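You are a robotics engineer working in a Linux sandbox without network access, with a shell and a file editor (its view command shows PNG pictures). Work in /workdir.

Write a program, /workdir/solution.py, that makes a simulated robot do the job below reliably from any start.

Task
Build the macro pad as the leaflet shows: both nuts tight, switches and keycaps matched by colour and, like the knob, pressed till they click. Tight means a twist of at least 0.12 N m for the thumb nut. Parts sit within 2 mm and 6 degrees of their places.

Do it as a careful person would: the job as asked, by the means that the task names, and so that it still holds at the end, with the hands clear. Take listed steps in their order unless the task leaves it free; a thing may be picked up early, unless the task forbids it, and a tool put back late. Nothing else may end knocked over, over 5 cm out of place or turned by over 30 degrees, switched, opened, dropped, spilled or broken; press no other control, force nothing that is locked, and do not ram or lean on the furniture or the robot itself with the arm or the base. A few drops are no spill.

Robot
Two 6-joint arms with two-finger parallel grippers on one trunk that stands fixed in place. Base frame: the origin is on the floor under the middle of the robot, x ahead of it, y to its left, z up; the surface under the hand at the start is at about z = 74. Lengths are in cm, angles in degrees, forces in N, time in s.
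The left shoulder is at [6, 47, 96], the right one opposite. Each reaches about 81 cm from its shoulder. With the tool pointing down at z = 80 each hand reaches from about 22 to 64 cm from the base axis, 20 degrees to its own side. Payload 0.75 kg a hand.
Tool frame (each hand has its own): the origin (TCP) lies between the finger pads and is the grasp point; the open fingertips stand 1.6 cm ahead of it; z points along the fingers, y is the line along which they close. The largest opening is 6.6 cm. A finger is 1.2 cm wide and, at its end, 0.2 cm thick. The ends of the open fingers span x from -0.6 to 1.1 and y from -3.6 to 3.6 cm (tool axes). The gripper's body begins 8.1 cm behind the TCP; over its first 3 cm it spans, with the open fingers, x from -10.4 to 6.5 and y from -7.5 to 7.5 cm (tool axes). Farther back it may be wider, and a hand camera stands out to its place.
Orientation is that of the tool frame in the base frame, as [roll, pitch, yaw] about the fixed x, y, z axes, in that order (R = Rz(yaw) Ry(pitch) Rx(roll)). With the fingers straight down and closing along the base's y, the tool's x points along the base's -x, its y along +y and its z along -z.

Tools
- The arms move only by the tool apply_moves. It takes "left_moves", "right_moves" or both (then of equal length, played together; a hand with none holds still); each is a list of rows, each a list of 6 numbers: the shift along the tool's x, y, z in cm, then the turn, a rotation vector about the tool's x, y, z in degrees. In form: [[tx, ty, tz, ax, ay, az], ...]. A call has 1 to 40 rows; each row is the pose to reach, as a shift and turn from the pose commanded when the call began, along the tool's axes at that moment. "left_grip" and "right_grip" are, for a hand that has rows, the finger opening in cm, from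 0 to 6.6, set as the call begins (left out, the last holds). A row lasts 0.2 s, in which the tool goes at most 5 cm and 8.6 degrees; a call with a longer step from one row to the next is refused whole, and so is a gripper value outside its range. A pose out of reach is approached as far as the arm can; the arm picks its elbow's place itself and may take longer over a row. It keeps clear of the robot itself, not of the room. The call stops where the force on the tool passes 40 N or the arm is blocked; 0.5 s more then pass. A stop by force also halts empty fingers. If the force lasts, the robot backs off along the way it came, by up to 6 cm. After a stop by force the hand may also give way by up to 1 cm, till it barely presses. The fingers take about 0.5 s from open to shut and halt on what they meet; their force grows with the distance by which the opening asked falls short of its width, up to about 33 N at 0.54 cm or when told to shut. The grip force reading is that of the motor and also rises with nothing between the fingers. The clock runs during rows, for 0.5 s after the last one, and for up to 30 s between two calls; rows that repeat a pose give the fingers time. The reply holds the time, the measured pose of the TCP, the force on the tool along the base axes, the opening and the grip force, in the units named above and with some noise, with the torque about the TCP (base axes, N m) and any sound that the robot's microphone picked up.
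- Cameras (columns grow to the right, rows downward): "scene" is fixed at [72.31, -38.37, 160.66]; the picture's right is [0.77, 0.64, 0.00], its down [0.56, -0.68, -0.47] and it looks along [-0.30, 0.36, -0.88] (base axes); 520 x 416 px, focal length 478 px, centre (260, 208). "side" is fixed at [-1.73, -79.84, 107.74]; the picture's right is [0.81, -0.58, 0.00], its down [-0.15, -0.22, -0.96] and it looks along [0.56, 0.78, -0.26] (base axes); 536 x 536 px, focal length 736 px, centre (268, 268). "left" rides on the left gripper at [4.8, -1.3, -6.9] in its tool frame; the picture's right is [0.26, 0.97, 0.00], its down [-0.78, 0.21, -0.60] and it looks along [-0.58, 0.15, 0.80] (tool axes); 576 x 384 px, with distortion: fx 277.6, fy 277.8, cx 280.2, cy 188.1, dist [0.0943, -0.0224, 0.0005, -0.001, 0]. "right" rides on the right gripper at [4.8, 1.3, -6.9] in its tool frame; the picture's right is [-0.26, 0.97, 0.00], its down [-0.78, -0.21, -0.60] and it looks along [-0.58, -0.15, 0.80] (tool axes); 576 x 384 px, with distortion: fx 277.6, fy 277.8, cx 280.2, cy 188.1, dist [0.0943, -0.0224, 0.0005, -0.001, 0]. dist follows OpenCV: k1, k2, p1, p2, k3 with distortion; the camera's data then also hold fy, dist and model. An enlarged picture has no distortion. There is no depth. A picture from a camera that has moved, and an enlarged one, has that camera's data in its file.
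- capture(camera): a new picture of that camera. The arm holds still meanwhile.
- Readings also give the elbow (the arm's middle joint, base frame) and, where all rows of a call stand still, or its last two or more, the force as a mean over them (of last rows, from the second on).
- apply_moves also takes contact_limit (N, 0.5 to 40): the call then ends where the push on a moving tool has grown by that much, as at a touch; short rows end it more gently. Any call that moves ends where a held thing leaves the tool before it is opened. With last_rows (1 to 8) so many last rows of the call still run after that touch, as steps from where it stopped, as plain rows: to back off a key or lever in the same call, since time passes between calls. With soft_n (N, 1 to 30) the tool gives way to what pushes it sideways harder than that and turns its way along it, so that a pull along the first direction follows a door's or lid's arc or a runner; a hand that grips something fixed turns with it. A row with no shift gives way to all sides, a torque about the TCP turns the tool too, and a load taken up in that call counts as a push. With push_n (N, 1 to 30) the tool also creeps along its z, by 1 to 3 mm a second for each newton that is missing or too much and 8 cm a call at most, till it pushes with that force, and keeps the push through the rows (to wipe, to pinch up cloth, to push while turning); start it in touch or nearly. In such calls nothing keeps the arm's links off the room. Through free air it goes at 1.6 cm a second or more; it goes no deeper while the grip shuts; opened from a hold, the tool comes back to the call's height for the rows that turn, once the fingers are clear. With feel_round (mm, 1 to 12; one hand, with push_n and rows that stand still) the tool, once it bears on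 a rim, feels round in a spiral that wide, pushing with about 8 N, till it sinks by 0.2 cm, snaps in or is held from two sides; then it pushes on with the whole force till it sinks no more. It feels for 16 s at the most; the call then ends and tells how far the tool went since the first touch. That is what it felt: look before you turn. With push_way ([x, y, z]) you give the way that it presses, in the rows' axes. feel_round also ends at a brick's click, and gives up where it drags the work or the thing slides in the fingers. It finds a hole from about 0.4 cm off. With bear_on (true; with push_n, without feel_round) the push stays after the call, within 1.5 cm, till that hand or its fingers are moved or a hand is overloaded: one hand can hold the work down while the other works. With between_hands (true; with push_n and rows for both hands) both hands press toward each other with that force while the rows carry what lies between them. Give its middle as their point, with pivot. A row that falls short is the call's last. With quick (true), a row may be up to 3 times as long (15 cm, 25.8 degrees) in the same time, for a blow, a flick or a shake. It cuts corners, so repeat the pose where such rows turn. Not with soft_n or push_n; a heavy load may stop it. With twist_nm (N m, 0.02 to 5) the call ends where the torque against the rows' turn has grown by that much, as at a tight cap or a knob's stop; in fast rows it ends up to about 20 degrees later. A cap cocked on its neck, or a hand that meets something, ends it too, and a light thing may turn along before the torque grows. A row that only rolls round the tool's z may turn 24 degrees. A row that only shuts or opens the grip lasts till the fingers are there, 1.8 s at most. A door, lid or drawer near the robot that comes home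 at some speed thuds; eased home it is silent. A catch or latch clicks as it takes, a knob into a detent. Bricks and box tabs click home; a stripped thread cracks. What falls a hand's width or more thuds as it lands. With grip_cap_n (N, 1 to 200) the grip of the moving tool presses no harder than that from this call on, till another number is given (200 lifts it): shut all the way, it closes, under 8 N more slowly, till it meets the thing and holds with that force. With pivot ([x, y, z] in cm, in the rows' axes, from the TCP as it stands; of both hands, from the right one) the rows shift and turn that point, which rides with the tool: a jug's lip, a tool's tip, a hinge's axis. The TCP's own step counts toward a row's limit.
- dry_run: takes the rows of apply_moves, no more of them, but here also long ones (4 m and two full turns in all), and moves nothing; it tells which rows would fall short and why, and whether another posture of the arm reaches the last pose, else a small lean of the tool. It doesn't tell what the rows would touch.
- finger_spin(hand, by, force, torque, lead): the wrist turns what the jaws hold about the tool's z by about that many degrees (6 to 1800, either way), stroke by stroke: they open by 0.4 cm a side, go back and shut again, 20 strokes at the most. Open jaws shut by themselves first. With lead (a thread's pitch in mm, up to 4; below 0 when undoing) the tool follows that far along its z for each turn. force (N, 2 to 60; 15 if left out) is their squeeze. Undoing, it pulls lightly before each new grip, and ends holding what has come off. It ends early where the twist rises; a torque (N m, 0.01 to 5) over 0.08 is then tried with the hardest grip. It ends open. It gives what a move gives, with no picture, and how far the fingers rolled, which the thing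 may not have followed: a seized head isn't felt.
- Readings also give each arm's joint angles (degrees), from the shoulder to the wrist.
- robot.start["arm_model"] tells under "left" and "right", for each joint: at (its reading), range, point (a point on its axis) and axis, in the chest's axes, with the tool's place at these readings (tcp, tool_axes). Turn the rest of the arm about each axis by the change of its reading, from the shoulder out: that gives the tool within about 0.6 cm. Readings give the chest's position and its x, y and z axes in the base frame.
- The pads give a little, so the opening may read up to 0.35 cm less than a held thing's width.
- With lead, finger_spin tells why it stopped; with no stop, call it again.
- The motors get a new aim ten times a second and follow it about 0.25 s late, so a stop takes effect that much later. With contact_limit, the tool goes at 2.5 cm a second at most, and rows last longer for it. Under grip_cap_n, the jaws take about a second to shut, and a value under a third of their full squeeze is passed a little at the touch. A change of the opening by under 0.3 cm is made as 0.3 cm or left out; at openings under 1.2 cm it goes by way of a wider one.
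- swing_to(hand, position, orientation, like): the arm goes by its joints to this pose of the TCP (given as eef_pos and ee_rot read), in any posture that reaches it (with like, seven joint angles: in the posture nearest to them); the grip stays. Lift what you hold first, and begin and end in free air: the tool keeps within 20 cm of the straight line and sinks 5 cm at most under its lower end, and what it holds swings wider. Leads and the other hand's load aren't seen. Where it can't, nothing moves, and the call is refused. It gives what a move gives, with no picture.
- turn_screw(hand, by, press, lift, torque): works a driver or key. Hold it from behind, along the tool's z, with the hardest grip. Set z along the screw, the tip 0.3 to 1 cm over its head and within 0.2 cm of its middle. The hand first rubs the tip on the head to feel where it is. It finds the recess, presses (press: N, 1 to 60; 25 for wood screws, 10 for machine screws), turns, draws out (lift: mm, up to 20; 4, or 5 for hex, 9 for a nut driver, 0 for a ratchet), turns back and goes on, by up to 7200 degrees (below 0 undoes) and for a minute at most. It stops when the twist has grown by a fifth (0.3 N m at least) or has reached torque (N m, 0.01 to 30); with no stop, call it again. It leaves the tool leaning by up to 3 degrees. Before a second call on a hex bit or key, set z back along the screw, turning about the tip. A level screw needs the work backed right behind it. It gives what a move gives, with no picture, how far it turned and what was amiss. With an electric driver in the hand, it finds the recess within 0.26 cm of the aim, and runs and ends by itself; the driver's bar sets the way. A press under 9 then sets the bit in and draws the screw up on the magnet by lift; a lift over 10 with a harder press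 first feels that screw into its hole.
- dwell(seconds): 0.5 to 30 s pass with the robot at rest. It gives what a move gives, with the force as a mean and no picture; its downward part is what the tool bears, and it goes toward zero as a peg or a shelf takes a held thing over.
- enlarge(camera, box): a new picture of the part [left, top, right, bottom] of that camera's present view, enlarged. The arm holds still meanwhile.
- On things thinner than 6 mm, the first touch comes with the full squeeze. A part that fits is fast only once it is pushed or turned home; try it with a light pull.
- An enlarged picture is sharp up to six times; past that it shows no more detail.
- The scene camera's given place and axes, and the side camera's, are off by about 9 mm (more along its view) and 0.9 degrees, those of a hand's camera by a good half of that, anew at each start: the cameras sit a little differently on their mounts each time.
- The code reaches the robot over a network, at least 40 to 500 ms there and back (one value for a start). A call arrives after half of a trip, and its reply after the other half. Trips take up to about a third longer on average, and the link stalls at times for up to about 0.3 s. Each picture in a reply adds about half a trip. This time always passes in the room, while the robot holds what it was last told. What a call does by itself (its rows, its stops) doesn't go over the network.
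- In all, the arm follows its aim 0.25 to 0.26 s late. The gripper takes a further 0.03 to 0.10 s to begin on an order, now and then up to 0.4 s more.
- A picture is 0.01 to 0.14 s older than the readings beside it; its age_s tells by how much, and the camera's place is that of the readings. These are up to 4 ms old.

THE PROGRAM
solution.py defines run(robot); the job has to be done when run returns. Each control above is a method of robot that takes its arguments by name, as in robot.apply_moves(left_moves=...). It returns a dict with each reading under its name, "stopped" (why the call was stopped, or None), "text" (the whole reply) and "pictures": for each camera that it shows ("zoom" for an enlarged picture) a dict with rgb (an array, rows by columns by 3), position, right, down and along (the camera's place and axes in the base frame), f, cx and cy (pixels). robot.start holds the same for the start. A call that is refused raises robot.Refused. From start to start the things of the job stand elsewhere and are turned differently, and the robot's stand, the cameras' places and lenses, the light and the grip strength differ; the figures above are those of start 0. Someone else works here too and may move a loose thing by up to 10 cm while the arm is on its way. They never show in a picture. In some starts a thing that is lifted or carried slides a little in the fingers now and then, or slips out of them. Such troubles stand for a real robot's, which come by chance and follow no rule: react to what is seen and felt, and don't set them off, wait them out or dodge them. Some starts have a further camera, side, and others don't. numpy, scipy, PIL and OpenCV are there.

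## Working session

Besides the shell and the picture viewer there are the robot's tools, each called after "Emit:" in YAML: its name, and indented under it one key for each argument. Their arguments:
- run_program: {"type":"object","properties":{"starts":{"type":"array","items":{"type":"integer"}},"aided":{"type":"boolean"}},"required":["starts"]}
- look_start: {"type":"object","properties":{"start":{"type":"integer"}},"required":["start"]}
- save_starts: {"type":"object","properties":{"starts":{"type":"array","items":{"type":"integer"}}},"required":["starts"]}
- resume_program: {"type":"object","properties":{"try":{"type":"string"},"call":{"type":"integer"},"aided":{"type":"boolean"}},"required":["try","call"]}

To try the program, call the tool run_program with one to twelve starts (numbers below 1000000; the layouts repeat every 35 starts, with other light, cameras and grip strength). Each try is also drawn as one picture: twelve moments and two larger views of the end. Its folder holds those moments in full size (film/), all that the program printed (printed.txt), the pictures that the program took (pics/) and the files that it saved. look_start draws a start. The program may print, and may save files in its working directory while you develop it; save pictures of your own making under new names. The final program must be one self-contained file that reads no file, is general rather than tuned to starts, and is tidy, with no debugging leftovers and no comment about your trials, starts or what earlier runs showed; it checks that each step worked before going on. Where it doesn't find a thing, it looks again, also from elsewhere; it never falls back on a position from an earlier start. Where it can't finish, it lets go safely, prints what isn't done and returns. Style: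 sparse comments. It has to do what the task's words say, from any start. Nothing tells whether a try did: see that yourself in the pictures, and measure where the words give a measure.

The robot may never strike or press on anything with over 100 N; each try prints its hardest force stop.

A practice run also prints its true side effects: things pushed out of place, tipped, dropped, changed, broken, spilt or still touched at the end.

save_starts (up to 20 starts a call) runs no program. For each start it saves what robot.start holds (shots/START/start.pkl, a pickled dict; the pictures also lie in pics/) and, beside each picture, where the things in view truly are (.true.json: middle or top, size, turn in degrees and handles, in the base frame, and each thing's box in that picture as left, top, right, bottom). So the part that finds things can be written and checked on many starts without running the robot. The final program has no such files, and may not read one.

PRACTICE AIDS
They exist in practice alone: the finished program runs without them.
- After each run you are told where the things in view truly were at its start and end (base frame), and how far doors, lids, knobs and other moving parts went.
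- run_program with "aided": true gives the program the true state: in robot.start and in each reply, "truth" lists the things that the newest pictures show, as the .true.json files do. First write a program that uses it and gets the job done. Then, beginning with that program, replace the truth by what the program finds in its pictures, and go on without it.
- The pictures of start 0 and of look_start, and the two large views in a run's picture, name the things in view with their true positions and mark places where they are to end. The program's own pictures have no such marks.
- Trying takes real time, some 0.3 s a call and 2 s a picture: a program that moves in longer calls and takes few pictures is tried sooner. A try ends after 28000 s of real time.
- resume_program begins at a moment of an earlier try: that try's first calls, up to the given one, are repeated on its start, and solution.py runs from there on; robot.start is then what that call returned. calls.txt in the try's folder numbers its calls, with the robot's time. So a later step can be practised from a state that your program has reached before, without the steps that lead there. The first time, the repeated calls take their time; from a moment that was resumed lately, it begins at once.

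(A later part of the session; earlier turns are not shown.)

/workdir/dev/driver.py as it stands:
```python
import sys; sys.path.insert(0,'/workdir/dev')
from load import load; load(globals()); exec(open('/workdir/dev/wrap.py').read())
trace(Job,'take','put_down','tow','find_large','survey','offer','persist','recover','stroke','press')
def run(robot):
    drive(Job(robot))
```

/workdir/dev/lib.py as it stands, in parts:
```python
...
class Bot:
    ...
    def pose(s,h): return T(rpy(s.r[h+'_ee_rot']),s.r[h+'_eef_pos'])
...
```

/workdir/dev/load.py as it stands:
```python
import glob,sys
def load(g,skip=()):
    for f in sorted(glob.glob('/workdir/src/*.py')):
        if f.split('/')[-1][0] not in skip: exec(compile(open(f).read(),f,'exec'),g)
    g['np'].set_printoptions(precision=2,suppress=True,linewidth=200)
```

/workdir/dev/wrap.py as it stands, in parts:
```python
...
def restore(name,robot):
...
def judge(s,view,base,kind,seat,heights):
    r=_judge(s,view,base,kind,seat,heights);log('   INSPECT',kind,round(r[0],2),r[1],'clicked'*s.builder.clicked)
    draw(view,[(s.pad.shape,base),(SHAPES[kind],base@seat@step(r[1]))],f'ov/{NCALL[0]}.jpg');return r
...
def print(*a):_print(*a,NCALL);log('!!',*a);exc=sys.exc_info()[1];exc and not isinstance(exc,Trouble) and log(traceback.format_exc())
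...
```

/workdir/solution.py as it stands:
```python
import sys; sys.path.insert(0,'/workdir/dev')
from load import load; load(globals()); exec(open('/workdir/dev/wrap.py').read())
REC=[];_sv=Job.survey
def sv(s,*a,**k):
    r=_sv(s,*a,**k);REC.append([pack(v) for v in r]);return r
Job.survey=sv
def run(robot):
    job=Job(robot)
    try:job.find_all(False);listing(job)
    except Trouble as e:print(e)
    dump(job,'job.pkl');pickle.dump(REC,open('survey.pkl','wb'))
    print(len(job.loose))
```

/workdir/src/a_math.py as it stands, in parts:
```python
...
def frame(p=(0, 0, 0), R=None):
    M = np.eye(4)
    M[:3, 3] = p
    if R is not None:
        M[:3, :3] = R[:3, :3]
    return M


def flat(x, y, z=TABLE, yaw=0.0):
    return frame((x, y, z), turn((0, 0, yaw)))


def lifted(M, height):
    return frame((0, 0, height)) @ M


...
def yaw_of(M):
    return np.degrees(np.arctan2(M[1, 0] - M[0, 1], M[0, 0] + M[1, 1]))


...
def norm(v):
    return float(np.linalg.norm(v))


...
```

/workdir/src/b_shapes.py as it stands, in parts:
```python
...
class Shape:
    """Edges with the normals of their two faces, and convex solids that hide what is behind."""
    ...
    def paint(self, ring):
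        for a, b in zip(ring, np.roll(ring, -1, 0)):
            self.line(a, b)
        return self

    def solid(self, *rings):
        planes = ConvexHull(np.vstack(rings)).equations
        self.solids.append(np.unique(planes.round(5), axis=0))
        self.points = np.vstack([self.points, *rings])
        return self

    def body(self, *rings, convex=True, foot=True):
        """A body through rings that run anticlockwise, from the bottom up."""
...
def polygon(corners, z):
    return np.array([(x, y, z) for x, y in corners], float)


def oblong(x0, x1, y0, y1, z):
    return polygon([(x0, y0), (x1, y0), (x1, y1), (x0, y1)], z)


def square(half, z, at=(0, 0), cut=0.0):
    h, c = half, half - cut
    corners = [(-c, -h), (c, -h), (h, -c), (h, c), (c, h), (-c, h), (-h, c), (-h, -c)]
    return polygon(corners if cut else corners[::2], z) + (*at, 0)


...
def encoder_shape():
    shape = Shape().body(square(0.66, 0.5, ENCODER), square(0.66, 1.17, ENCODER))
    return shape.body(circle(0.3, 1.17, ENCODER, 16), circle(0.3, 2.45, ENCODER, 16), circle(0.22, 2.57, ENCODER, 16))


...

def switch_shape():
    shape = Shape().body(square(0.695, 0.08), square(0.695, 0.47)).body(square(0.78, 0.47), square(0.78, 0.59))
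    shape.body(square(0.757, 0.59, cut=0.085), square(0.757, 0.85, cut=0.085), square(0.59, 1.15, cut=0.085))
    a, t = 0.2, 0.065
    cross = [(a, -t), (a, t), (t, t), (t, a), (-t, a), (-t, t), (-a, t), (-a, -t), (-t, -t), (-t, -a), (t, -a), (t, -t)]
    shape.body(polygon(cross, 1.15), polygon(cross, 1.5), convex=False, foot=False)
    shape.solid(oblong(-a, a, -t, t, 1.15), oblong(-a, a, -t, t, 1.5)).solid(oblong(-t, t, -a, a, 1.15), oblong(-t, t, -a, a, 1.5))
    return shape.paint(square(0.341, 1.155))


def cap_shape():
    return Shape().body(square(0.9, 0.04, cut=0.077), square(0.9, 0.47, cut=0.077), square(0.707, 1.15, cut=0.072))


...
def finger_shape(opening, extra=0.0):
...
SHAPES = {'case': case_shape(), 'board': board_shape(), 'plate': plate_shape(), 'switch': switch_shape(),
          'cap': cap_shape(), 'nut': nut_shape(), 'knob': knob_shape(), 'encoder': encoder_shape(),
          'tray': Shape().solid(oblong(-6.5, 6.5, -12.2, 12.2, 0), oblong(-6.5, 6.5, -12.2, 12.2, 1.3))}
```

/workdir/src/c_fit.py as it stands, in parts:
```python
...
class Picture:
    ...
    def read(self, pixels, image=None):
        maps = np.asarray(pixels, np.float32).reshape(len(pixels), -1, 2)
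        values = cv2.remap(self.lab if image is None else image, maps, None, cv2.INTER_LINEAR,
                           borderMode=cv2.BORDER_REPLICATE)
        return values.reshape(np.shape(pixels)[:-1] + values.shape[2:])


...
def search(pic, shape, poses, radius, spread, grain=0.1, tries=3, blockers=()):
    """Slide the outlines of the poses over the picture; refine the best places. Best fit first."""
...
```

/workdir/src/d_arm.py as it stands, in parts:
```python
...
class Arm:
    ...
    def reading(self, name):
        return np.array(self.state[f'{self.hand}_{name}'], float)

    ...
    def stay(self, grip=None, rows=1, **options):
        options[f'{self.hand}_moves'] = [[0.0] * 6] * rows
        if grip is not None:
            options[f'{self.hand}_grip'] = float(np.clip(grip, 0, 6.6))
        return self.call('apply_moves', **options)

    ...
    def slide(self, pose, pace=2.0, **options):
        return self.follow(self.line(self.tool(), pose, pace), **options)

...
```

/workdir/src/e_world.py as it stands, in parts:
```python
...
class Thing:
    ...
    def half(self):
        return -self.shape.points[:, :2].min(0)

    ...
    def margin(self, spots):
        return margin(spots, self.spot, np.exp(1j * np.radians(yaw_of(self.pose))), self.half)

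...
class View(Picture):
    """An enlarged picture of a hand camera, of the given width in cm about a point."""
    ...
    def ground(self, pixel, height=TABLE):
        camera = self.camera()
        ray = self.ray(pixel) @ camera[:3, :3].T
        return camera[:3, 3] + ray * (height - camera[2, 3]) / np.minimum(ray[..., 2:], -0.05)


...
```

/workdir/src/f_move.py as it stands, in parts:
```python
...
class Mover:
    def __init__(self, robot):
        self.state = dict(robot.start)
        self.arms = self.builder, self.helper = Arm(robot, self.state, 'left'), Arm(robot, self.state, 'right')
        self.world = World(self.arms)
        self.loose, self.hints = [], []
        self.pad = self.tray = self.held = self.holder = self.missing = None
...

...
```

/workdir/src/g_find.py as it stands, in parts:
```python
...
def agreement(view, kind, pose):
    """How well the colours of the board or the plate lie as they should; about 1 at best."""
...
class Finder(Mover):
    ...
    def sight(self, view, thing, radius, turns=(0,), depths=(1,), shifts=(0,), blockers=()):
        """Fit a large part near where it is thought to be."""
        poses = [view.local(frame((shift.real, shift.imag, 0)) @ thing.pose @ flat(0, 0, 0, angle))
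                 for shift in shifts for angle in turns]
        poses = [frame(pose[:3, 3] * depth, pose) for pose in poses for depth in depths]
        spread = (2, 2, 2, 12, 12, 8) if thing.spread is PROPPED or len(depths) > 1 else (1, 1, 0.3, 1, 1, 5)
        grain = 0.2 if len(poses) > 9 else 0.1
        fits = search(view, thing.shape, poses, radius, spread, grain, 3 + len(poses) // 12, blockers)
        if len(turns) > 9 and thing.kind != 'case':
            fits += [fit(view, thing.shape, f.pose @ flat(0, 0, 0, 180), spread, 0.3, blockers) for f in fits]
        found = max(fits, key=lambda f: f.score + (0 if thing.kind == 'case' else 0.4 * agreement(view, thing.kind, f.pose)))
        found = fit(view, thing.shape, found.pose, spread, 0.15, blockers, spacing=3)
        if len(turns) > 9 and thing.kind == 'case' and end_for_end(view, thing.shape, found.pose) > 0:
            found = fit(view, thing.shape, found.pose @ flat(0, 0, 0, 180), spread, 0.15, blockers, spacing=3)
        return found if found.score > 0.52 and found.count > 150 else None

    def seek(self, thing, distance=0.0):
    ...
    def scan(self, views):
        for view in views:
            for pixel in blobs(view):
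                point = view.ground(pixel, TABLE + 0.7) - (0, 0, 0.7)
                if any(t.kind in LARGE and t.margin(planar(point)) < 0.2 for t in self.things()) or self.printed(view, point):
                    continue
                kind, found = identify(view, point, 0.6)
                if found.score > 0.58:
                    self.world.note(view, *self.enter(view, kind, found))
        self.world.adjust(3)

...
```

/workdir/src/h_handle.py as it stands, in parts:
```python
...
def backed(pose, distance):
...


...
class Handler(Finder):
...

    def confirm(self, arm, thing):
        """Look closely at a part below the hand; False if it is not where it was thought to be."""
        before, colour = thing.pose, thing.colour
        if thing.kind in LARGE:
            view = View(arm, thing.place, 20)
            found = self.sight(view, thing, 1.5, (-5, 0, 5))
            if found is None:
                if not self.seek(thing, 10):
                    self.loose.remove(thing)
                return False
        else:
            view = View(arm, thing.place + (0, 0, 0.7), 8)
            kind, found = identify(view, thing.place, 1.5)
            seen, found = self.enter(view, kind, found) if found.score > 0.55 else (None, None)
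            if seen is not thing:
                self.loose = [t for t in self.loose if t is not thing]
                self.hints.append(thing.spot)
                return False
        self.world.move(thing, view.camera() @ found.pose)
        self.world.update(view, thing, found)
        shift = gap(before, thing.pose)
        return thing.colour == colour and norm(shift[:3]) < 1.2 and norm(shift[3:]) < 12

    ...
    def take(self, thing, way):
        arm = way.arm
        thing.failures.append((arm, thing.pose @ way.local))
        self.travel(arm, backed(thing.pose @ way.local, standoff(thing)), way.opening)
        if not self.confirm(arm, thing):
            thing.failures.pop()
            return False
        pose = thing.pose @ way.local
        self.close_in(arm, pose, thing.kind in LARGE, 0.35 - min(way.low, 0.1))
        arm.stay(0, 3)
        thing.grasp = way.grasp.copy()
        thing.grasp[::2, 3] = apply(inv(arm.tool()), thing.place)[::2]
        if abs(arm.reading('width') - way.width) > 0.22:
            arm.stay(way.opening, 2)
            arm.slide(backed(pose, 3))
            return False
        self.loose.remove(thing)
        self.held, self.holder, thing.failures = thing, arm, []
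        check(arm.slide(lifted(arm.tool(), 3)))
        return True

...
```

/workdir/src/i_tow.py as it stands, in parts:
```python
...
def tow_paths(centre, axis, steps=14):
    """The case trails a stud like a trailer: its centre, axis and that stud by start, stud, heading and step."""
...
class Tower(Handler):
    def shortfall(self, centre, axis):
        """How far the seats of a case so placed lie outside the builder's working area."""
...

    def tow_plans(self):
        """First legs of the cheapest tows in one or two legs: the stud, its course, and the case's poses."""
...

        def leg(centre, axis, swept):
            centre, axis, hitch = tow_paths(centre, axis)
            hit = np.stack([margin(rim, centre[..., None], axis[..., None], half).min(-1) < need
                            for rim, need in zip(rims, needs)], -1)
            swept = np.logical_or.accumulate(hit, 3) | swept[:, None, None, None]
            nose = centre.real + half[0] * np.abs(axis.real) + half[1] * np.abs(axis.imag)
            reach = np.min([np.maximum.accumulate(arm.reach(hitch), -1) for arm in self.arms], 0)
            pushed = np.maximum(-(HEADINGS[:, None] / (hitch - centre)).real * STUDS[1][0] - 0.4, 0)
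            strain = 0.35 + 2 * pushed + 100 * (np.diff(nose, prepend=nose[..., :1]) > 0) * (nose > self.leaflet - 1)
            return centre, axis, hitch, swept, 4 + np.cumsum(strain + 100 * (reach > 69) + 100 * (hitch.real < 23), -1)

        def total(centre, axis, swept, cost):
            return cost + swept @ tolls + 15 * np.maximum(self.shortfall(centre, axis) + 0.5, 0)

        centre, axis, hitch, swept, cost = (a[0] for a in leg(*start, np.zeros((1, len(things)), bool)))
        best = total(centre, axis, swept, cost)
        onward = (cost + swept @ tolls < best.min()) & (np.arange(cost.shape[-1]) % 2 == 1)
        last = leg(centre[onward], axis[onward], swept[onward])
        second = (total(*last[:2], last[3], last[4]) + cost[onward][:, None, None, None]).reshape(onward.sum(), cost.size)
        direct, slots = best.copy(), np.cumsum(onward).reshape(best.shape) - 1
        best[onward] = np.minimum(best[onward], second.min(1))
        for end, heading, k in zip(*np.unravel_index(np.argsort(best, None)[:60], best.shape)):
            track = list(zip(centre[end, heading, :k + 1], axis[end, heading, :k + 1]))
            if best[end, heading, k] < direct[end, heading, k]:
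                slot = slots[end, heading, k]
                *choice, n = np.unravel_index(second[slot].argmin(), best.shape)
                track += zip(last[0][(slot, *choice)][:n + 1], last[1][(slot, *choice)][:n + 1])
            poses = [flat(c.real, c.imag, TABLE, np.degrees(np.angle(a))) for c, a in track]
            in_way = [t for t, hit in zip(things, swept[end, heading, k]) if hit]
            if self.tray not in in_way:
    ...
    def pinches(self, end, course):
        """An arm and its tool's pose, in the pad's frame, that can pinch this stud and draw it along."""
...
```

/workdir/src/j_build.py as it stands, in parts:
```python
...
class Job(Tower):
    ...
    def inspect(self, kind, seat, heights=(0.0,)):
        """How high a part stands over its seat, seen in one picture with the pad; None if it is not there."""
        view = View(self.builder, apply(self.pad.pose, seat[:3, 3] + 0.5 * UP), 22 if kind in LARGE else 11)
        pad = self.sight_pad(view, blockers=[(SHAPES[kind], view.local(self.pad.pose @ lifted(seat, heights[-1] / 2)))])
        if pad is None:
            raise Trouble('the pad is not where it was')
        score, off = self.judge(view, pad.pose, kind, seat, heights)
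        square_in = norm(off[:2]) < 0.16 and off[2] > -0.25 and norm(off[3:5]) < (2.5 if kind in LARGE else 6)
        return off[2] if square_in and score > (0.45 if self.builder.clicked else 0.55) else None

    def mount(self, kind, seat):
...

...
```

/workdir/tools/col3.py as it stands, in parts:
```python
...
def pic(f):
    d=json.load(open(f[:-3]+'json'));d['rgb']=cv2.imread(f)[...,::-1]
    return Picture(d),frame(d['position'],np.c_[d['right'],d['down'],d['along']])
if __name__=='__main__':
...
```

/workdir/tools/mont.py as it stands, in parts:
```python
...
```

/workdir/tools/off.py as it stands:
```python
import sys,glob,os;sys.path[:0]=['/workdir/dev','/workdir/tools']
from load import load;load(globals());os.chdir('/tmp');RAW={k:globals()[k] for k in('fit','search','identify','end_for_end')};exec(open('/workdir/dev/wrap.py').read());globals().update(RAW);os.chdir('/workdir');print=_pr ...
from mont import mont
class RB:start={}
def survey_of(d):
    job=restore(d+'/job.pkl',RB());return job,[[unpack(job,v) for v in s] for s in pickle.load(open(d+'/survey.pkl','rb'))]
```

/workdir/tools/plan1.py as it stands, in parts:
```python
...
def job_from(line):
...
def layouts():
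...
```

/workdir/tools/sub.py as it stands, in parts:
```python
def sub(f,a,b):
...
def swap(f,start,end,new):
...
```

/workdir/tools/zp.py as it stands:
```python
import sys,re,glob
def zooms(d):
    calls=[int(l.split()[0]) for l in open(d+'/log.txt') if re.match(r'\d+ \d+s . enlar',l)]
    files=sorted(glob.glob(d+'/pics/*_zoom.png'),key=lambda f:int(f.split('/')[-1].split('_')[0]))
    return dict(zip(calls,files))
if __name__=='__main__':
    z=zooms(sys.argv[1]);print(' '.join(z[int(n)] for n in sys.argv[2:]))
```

View /workdir/runs/038_start101/ov/53.jpg

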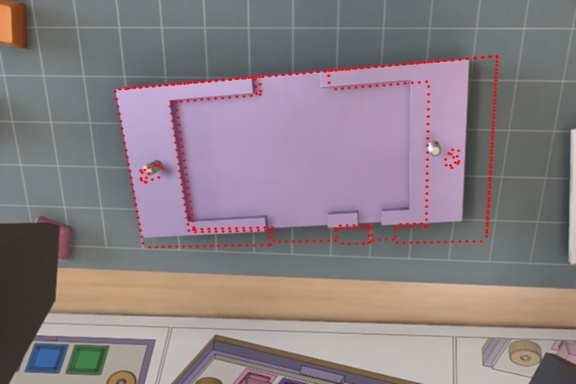

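```bash
cd /workdir; cat > /tmp/e1.py <<'EOF'
from sub import *
sub('g','''        found = max(fits, key=lambda f: f.score + (0 if thing.kind == 'case' else 0.4 * agreement(view, thing.kind, f.pose)))
''','''        found = max(fits, key=lambda f: f.score + (0 if thing.kind == 'case' else 0.4 * agreement(view, thing.kind, f.pose)))
        if found.score < 0.7 and len(depths) > 1:
            poses = [frame(found.pose[:3, 3] * depth, found.pose @ flat(0, 0, 0, angle))
                     for depth in np.linspace(0.88, 1.12, 9) for angle in (-3, 0, 3)]
            found = max(found, search(view, thing.shape, poses, 1.5, spread, 0.12, 4, blockers)[0], key=lambda f: f.score)
''')
EOF
PYTHONPATH=tools python /tmp/e1.py
cat > /tmp/t1.py <<'EOF'
exec(open('/workdir/tools/off.py').read())
import json
from zp import zooms
from PIL import Image
d='/workdir/runs/038_start101';job=restore(d+'/job.pkl',RB());z=zooms(d)
for c in (53,113):
    j=json.load(open(z[c].replace('.png','.json')));j['rgb']=np.array(Image.open(z[c]).convert('RGB'))
    v=View.__new__(View);Picture.__init__(v,j);v.arm=job.builder
    cam=frame(j['position'],np.c_[j['right'],j['down'],j['along']]);v.camera=lambda cam=cam:cam
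    v.blockers=[(finger_shape(6.6,0.06),inv(v.arm.mount()))]
    t=Thing('case',frame(v.ground(v.size/2)))
    t0=time.time();f=job.sight(v,t,4.5,range(0,180,9),(0.93,1,1.07));print(c,f and (f.score,(cam@f.pose)[:3,3]),time.time()-t0)
EOF
python /tmp/t1.py
```

```text
53 (0.8453483459924103, array([52.47, 15.05, 74.09])) 0.4693007469177246
113 (0.8519753777936939, array([52.45, 15.08, 74.06])) 0.4557180404663086
```

```bash
cd /workdir; cat > /tmp/e2.py <<'EOF'
from sub import *
swap('b','def switch_shape():','def cap_shape','''def stem_shape():
    a, t = 0.2, 0.065
    cross = [(a, -t), (a, t), (t, t), (t, a), (-t, a), (-t, t), (-a, t), (-a, -t), (-t, -t), (-t, -a), (t, -a), (t, -t)]
    shape = Shape().body(polygon(cross, 1.15), polygon(cross, 1.5), convex=False, foot=False)
    shape.solid(oblong(-a, a, -t, t, 1.15), oblong(-a, a, -t, t, 1.5)).solid(oblong(-t, t, -a, a, 1.15), oblong(-t, t, -a, a, 1.5))
    return shape.paint(square(0.341, 1.155))


def switch_shape():
    shape = stem_shape().body(square(0.695, 0.08), square(0.695, 0.47)).body(square(0.78, 0.47), square(0.78, 0.59))
    return shape.body(square(0.757, 0.59, cut=0.085), square(0.757, 0.85, cut=0.085), square(0.59, 1.15, cut=0.085))


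''')
sub('b',"'encoder': encoder_shape(),","'stem': stem_shape(),")
sub('j_build','''        square_in = norm(off[:2]) < 0.16''','''        if kind == 'cap' and self.judge(view, pad.pose, 'stem', lifted(seat, -TOPS['switch']), (0,))[0] > max(score, 0.6):
            return None
        square_in = norm(off[:2]) < 0.16''')
sub('h',"if found.score > 0.55 else (None, None)","if found.score > (0.43 if kind == thing.kind else 0.55) else (None, None)")
sub('h','''            arm.stay(way.opening, 2)
            arm.slide(backed(pose, 3))
            return False''','''            if arm.reading('width') < 0.6:
                self.forget(thing)
            arm.stay(way.opening, 2)
            arm.slide(backed(pose, 3))
            return False''')
sub('h','''                self.loose = [t for t in self.loose if t is not thing]
                self.hints.append(thing.spot)
                return False''','''                self.forget(thing)
                return False''')
sub('h','''    def confirm(self, arm, thing):''','''    def forget(self, thing):
        self.loose = [t for t in self.loose if t is not thing]
        self.hints.append(thing.spot)

    def confirm(self, arm, thing):''')
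sub('g',"if found.score > 0.58:","if found.score > (0.5 if kind == 'knob' else 0.58):")
swap('i_tow','        def leg(centre, axis, swept):','        for end, heading, k in zip(','''        def leg(centre, axis, swept):
            centre, axis, hitch = tow_paths(centre, axis)
            room = np.stack([margin(rim, centre[..., None], axis[..., None], half).min(-1) for rim in rims], -1)
            swept = np.logical_or.accumulate(room < needs, 3) | swept[:, None, None, None]
            nose = centre.real + half[0] * np.abs(axis.real) + half[1] * np.abs(axis.imag)
            reach = np.min([np.maximum.accumulate(arm.reach(hitch), -1) for arm in self.arms], 0)
            pushed = np.maximum(-(HEADINGS[:, None] / (hitch - centre)).real * STUDS[1][0] - 0.4, 0)
            strain = 0.35 + 2 * pushed + 100 * (np.diff(nose, prepend=nose[..., :1]) > 0) * (nose > self.leaflet - 1)
            cost = 4 + np.cumsum(strain + 100 * (reach > 69) + 100 * (hitch.real < 23), -1)
            crowded = (np.maximum(2.8 - room, 0) * ~swept) @ [8 * (t.kind in LARGE) for t in things]
            total = cost + swept @ tolls + crowded + 15 * np.maximum(self.shortfall(centre, axis) + 0.5, 0)
            return centre, axis, hitch, swept, cost, total

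        centre, axis, hitch, swept, cost, best = (a[0] for a in leg(*start, np.zeros((1, len(things)), bool)))
        onward = (cost + swept @ tolls < best.min()) & (np.arange(cost.shape[-1]) % 2 == 1)
        last = leg(centre[onward], axis[onward], swept[onward])
        second = (last[5] + cost[onward][:, None, None, None]).reshape(onward.sum(), cost.size)
        direct, slots = best.copy(), np.cumsum(onward).reshape(best.shape) - 1
        best[onward] = np.minimum(best[onward], second.min(1))
''')
EOF
PYTHONPATH=tools python /tmp/e2.py; cat tools/plan1.py; grep -n "'encoder'" src/*.py
```

```text
import sys,glob,re,os;sys.path.insert(0,'/workdir/dev')
from load import load;load(globals())
def job_from(line):
    class RB:start={'pictures':{'left':None,'right':None}}
    job=Job(RB());line,lf=line[7:].split(' leaflet ');job.leaflet=float(lf)
    for item in line.split(' | '):
        m=re.match(r'(?:(\w+) )?(\w+) \[\s*(\S+)\s+(\S+)\s*\] (\S+)',item);c,k,x,y,a=m.groups()
        t=Thing(k,flat(float(x),float(y),TABLE+1.3*(k=='plate'),float(a)),c,PROPPED if k in('plate','board') else RESTING)
        if k=='case':job.pad=t
        else:job.loose.append(t)
        if k=='plate':job.tray=Thing('tray',flat(float(x),float(y),TABLE,float(a)))
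    return job
def layouts():
    L={}
    for f in sorted(glob.glob('/workdir/runs/*/log.txt')):
        for l in open(f):
            if l.startswith('things') and 'case' in l and 'leaflet' in l:L[int(f.split('start')[1].split('/')[0])%35]=l.strip();break
    return L
if __name__=='__main__':
  for n,l in sorted(layouts().items()):
    job=job_from(l);out=[]
    for t in job.loose:
        ways=job.ways(t)
        try:w=job.choose(t);ok=w.cost
        except Trouble:ok=None
        if ok is None or ok>3:out.append(f'{t} {t.place[:2]} n={len(ways)} cost={ok and round(ok,1)} lean={ways[0].lean if ways else None}')
    print(n,job.leaflet,out,flush=True)
```

```bash
cd /workdir; cat > tools/plan2.py <<'EOF'
import sys;sys.path.insert(0,'/workdir/tools')
exec(open('/workdir/tools/plan1.py').read().split("if __name__")[0])
import time
for n,l in sorted(layouts().items()):
    job=job_from(l);t0=time.time()
    if job.shortfall(job.pad.spot, np.exp(1j * np.radians(yaw_of(job.pad.pose)))) < 1.2:print(n,'no tow');continue
    for end,course,poses,in_way in job.tow_plans():
        p=job.pinches(end,course)
        if p:break
    c=Thing('case',poses[-1])
    print(n,p and p[0].hand,end,round(abs(course),1),len(poses),[str(t) for t in in_way],[(t.kind,round(c.margin(t.rim()).min(),1)) for t in job.loose if t.kind in LARGE],round(time.time()-t0,1),flush=True)
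EOF
python tools/plan2.py; cp dev/driver.py solution.py
```

```text
0 left 0 12.0 20 ['nut'] [('plate', np.float64(11.4)), ('board', np.float64(3.4))] 0.4
1 no tow
2 left 0 15.0 11 ['nut', 'nut'] [('plate', np.float64(7.1)), ('board', np.float64(3.0))] 0.1
3 left 0 13.5 9 [] [('plate', np.float64(9.2)), ('board', np.float64(12.3))] 0.1
4 no tow
5 left 0 3.0 6 ['nut'] [('plate', np.float64(2.7)), ('board', np.float64(2.7))] 0.2
6 left 1 16.5 11 ['nut'] [('plate', np.float64(6.6)), ('board', np.float64(4.2))] 0.1
7 left 1 3.0 16 ['nut'] [('plate', np.float64(17.1)), ('board', np.float64(3.0))] 0.2
8 left 0 3.0 4 [] [('plate', np.float64(2.7)), ('board', np.float64(3.0))] 0.1
9 left 1 3.0 4 [] [('plate', np.float64(3.6)), ('board', np.float64(3.0))] 0.1
10 no tow
11 left 1 6.0 6 [] [('plate', np.float64(4.2)), ('board', np.float64(11.2))] 0.1
12 left 0 16.5 11 ['nut', 'green switch', 'nut'] [('plate', np.float64(3.6)), ('board', np.float64(5.9))] 0.1
13 left 1 10.5 7 ['nut'] [('plate', np.float64(2.5)), ('board', np.float64(3.6))] 0.1
14 left 0 3.0 2 [] [('plate', np.float64(6.2)), ('board', np.float64(11.1))] 0.0
15 left 0 6.0 13 [] [('plate', np.float64(5.3)), ('board', np.float64(3.0))] 0.2
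16 left 0 4.5 3 [] [('plate', np.float64(6.6)), ('board', np.float64(4.5))] 0.0
17 left 0 4.5 3 [] [('plate', np.float64(4.1)), ('board', np.float64(17.7))] 0.0
18 no tow
19 left 1 7.5 5 [] [('plate', np.float64(5.5)), ('board', np.float64(14.9))] 0.0
20 left 1 6.0 5 [] [('plate', np.float64(3.0)), ('board', np.float64(2.8))] 0.1
21 left 0 6.0 9 [] [('plate', np.float64(4.4)), ('board', np.float64(2.7))] 0.1
22 left 1 7.5 5 ['nut'] [('plate', np.float64(4.4)), ('board', np.float64(13.9))] 0.1
23 left 1 9.0 14 [] [('plate', np.float64(6.7)), ('board', np.float64(7.3))] 0.3
24 left 1 16.5 11 ['board'] [('plate', np.float64(7.3)), ('board', np.float64(0.0))] 0.2
25 left 1 7.5 5 [] [('plate', np.float64(3.3)), ('board', np.float64(11.1))] 0.1
26 left 1 3.0 10 [] [('plate', np.float64(6.9)), ('board', np.float64(4.5))] 0.1
27 left 1 16.5 11 ['board'] [('plate', np.float64(7.8)), ('board', np.float64(0.0))] 0.2
28 left 1 9.0 6 ['board'] [('plate', np.float64(3.5)), ('board', np.float64(0.0))] 0.1
29 no tow
30 left 0 3.0 2 [] [('plate', np.float64(6.8)), ('board', np.float64(3.5))] 0.0
32 left 0 10.5 7 ['board'] [('plate', np.float64(3.3)), ('board', np.float64(0.0))] 0.2
33 left 0 9.0 20 ['purple cap', 'nut'] [('plate', np.float64(2.5)), ('board', np.float64(12.8))] 0.1
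34 left 0 15.0 11 ['nut', 'green switch'] [('plate', np.float64(5.3)), ('board', np.float64(2.9))] 0.2
```

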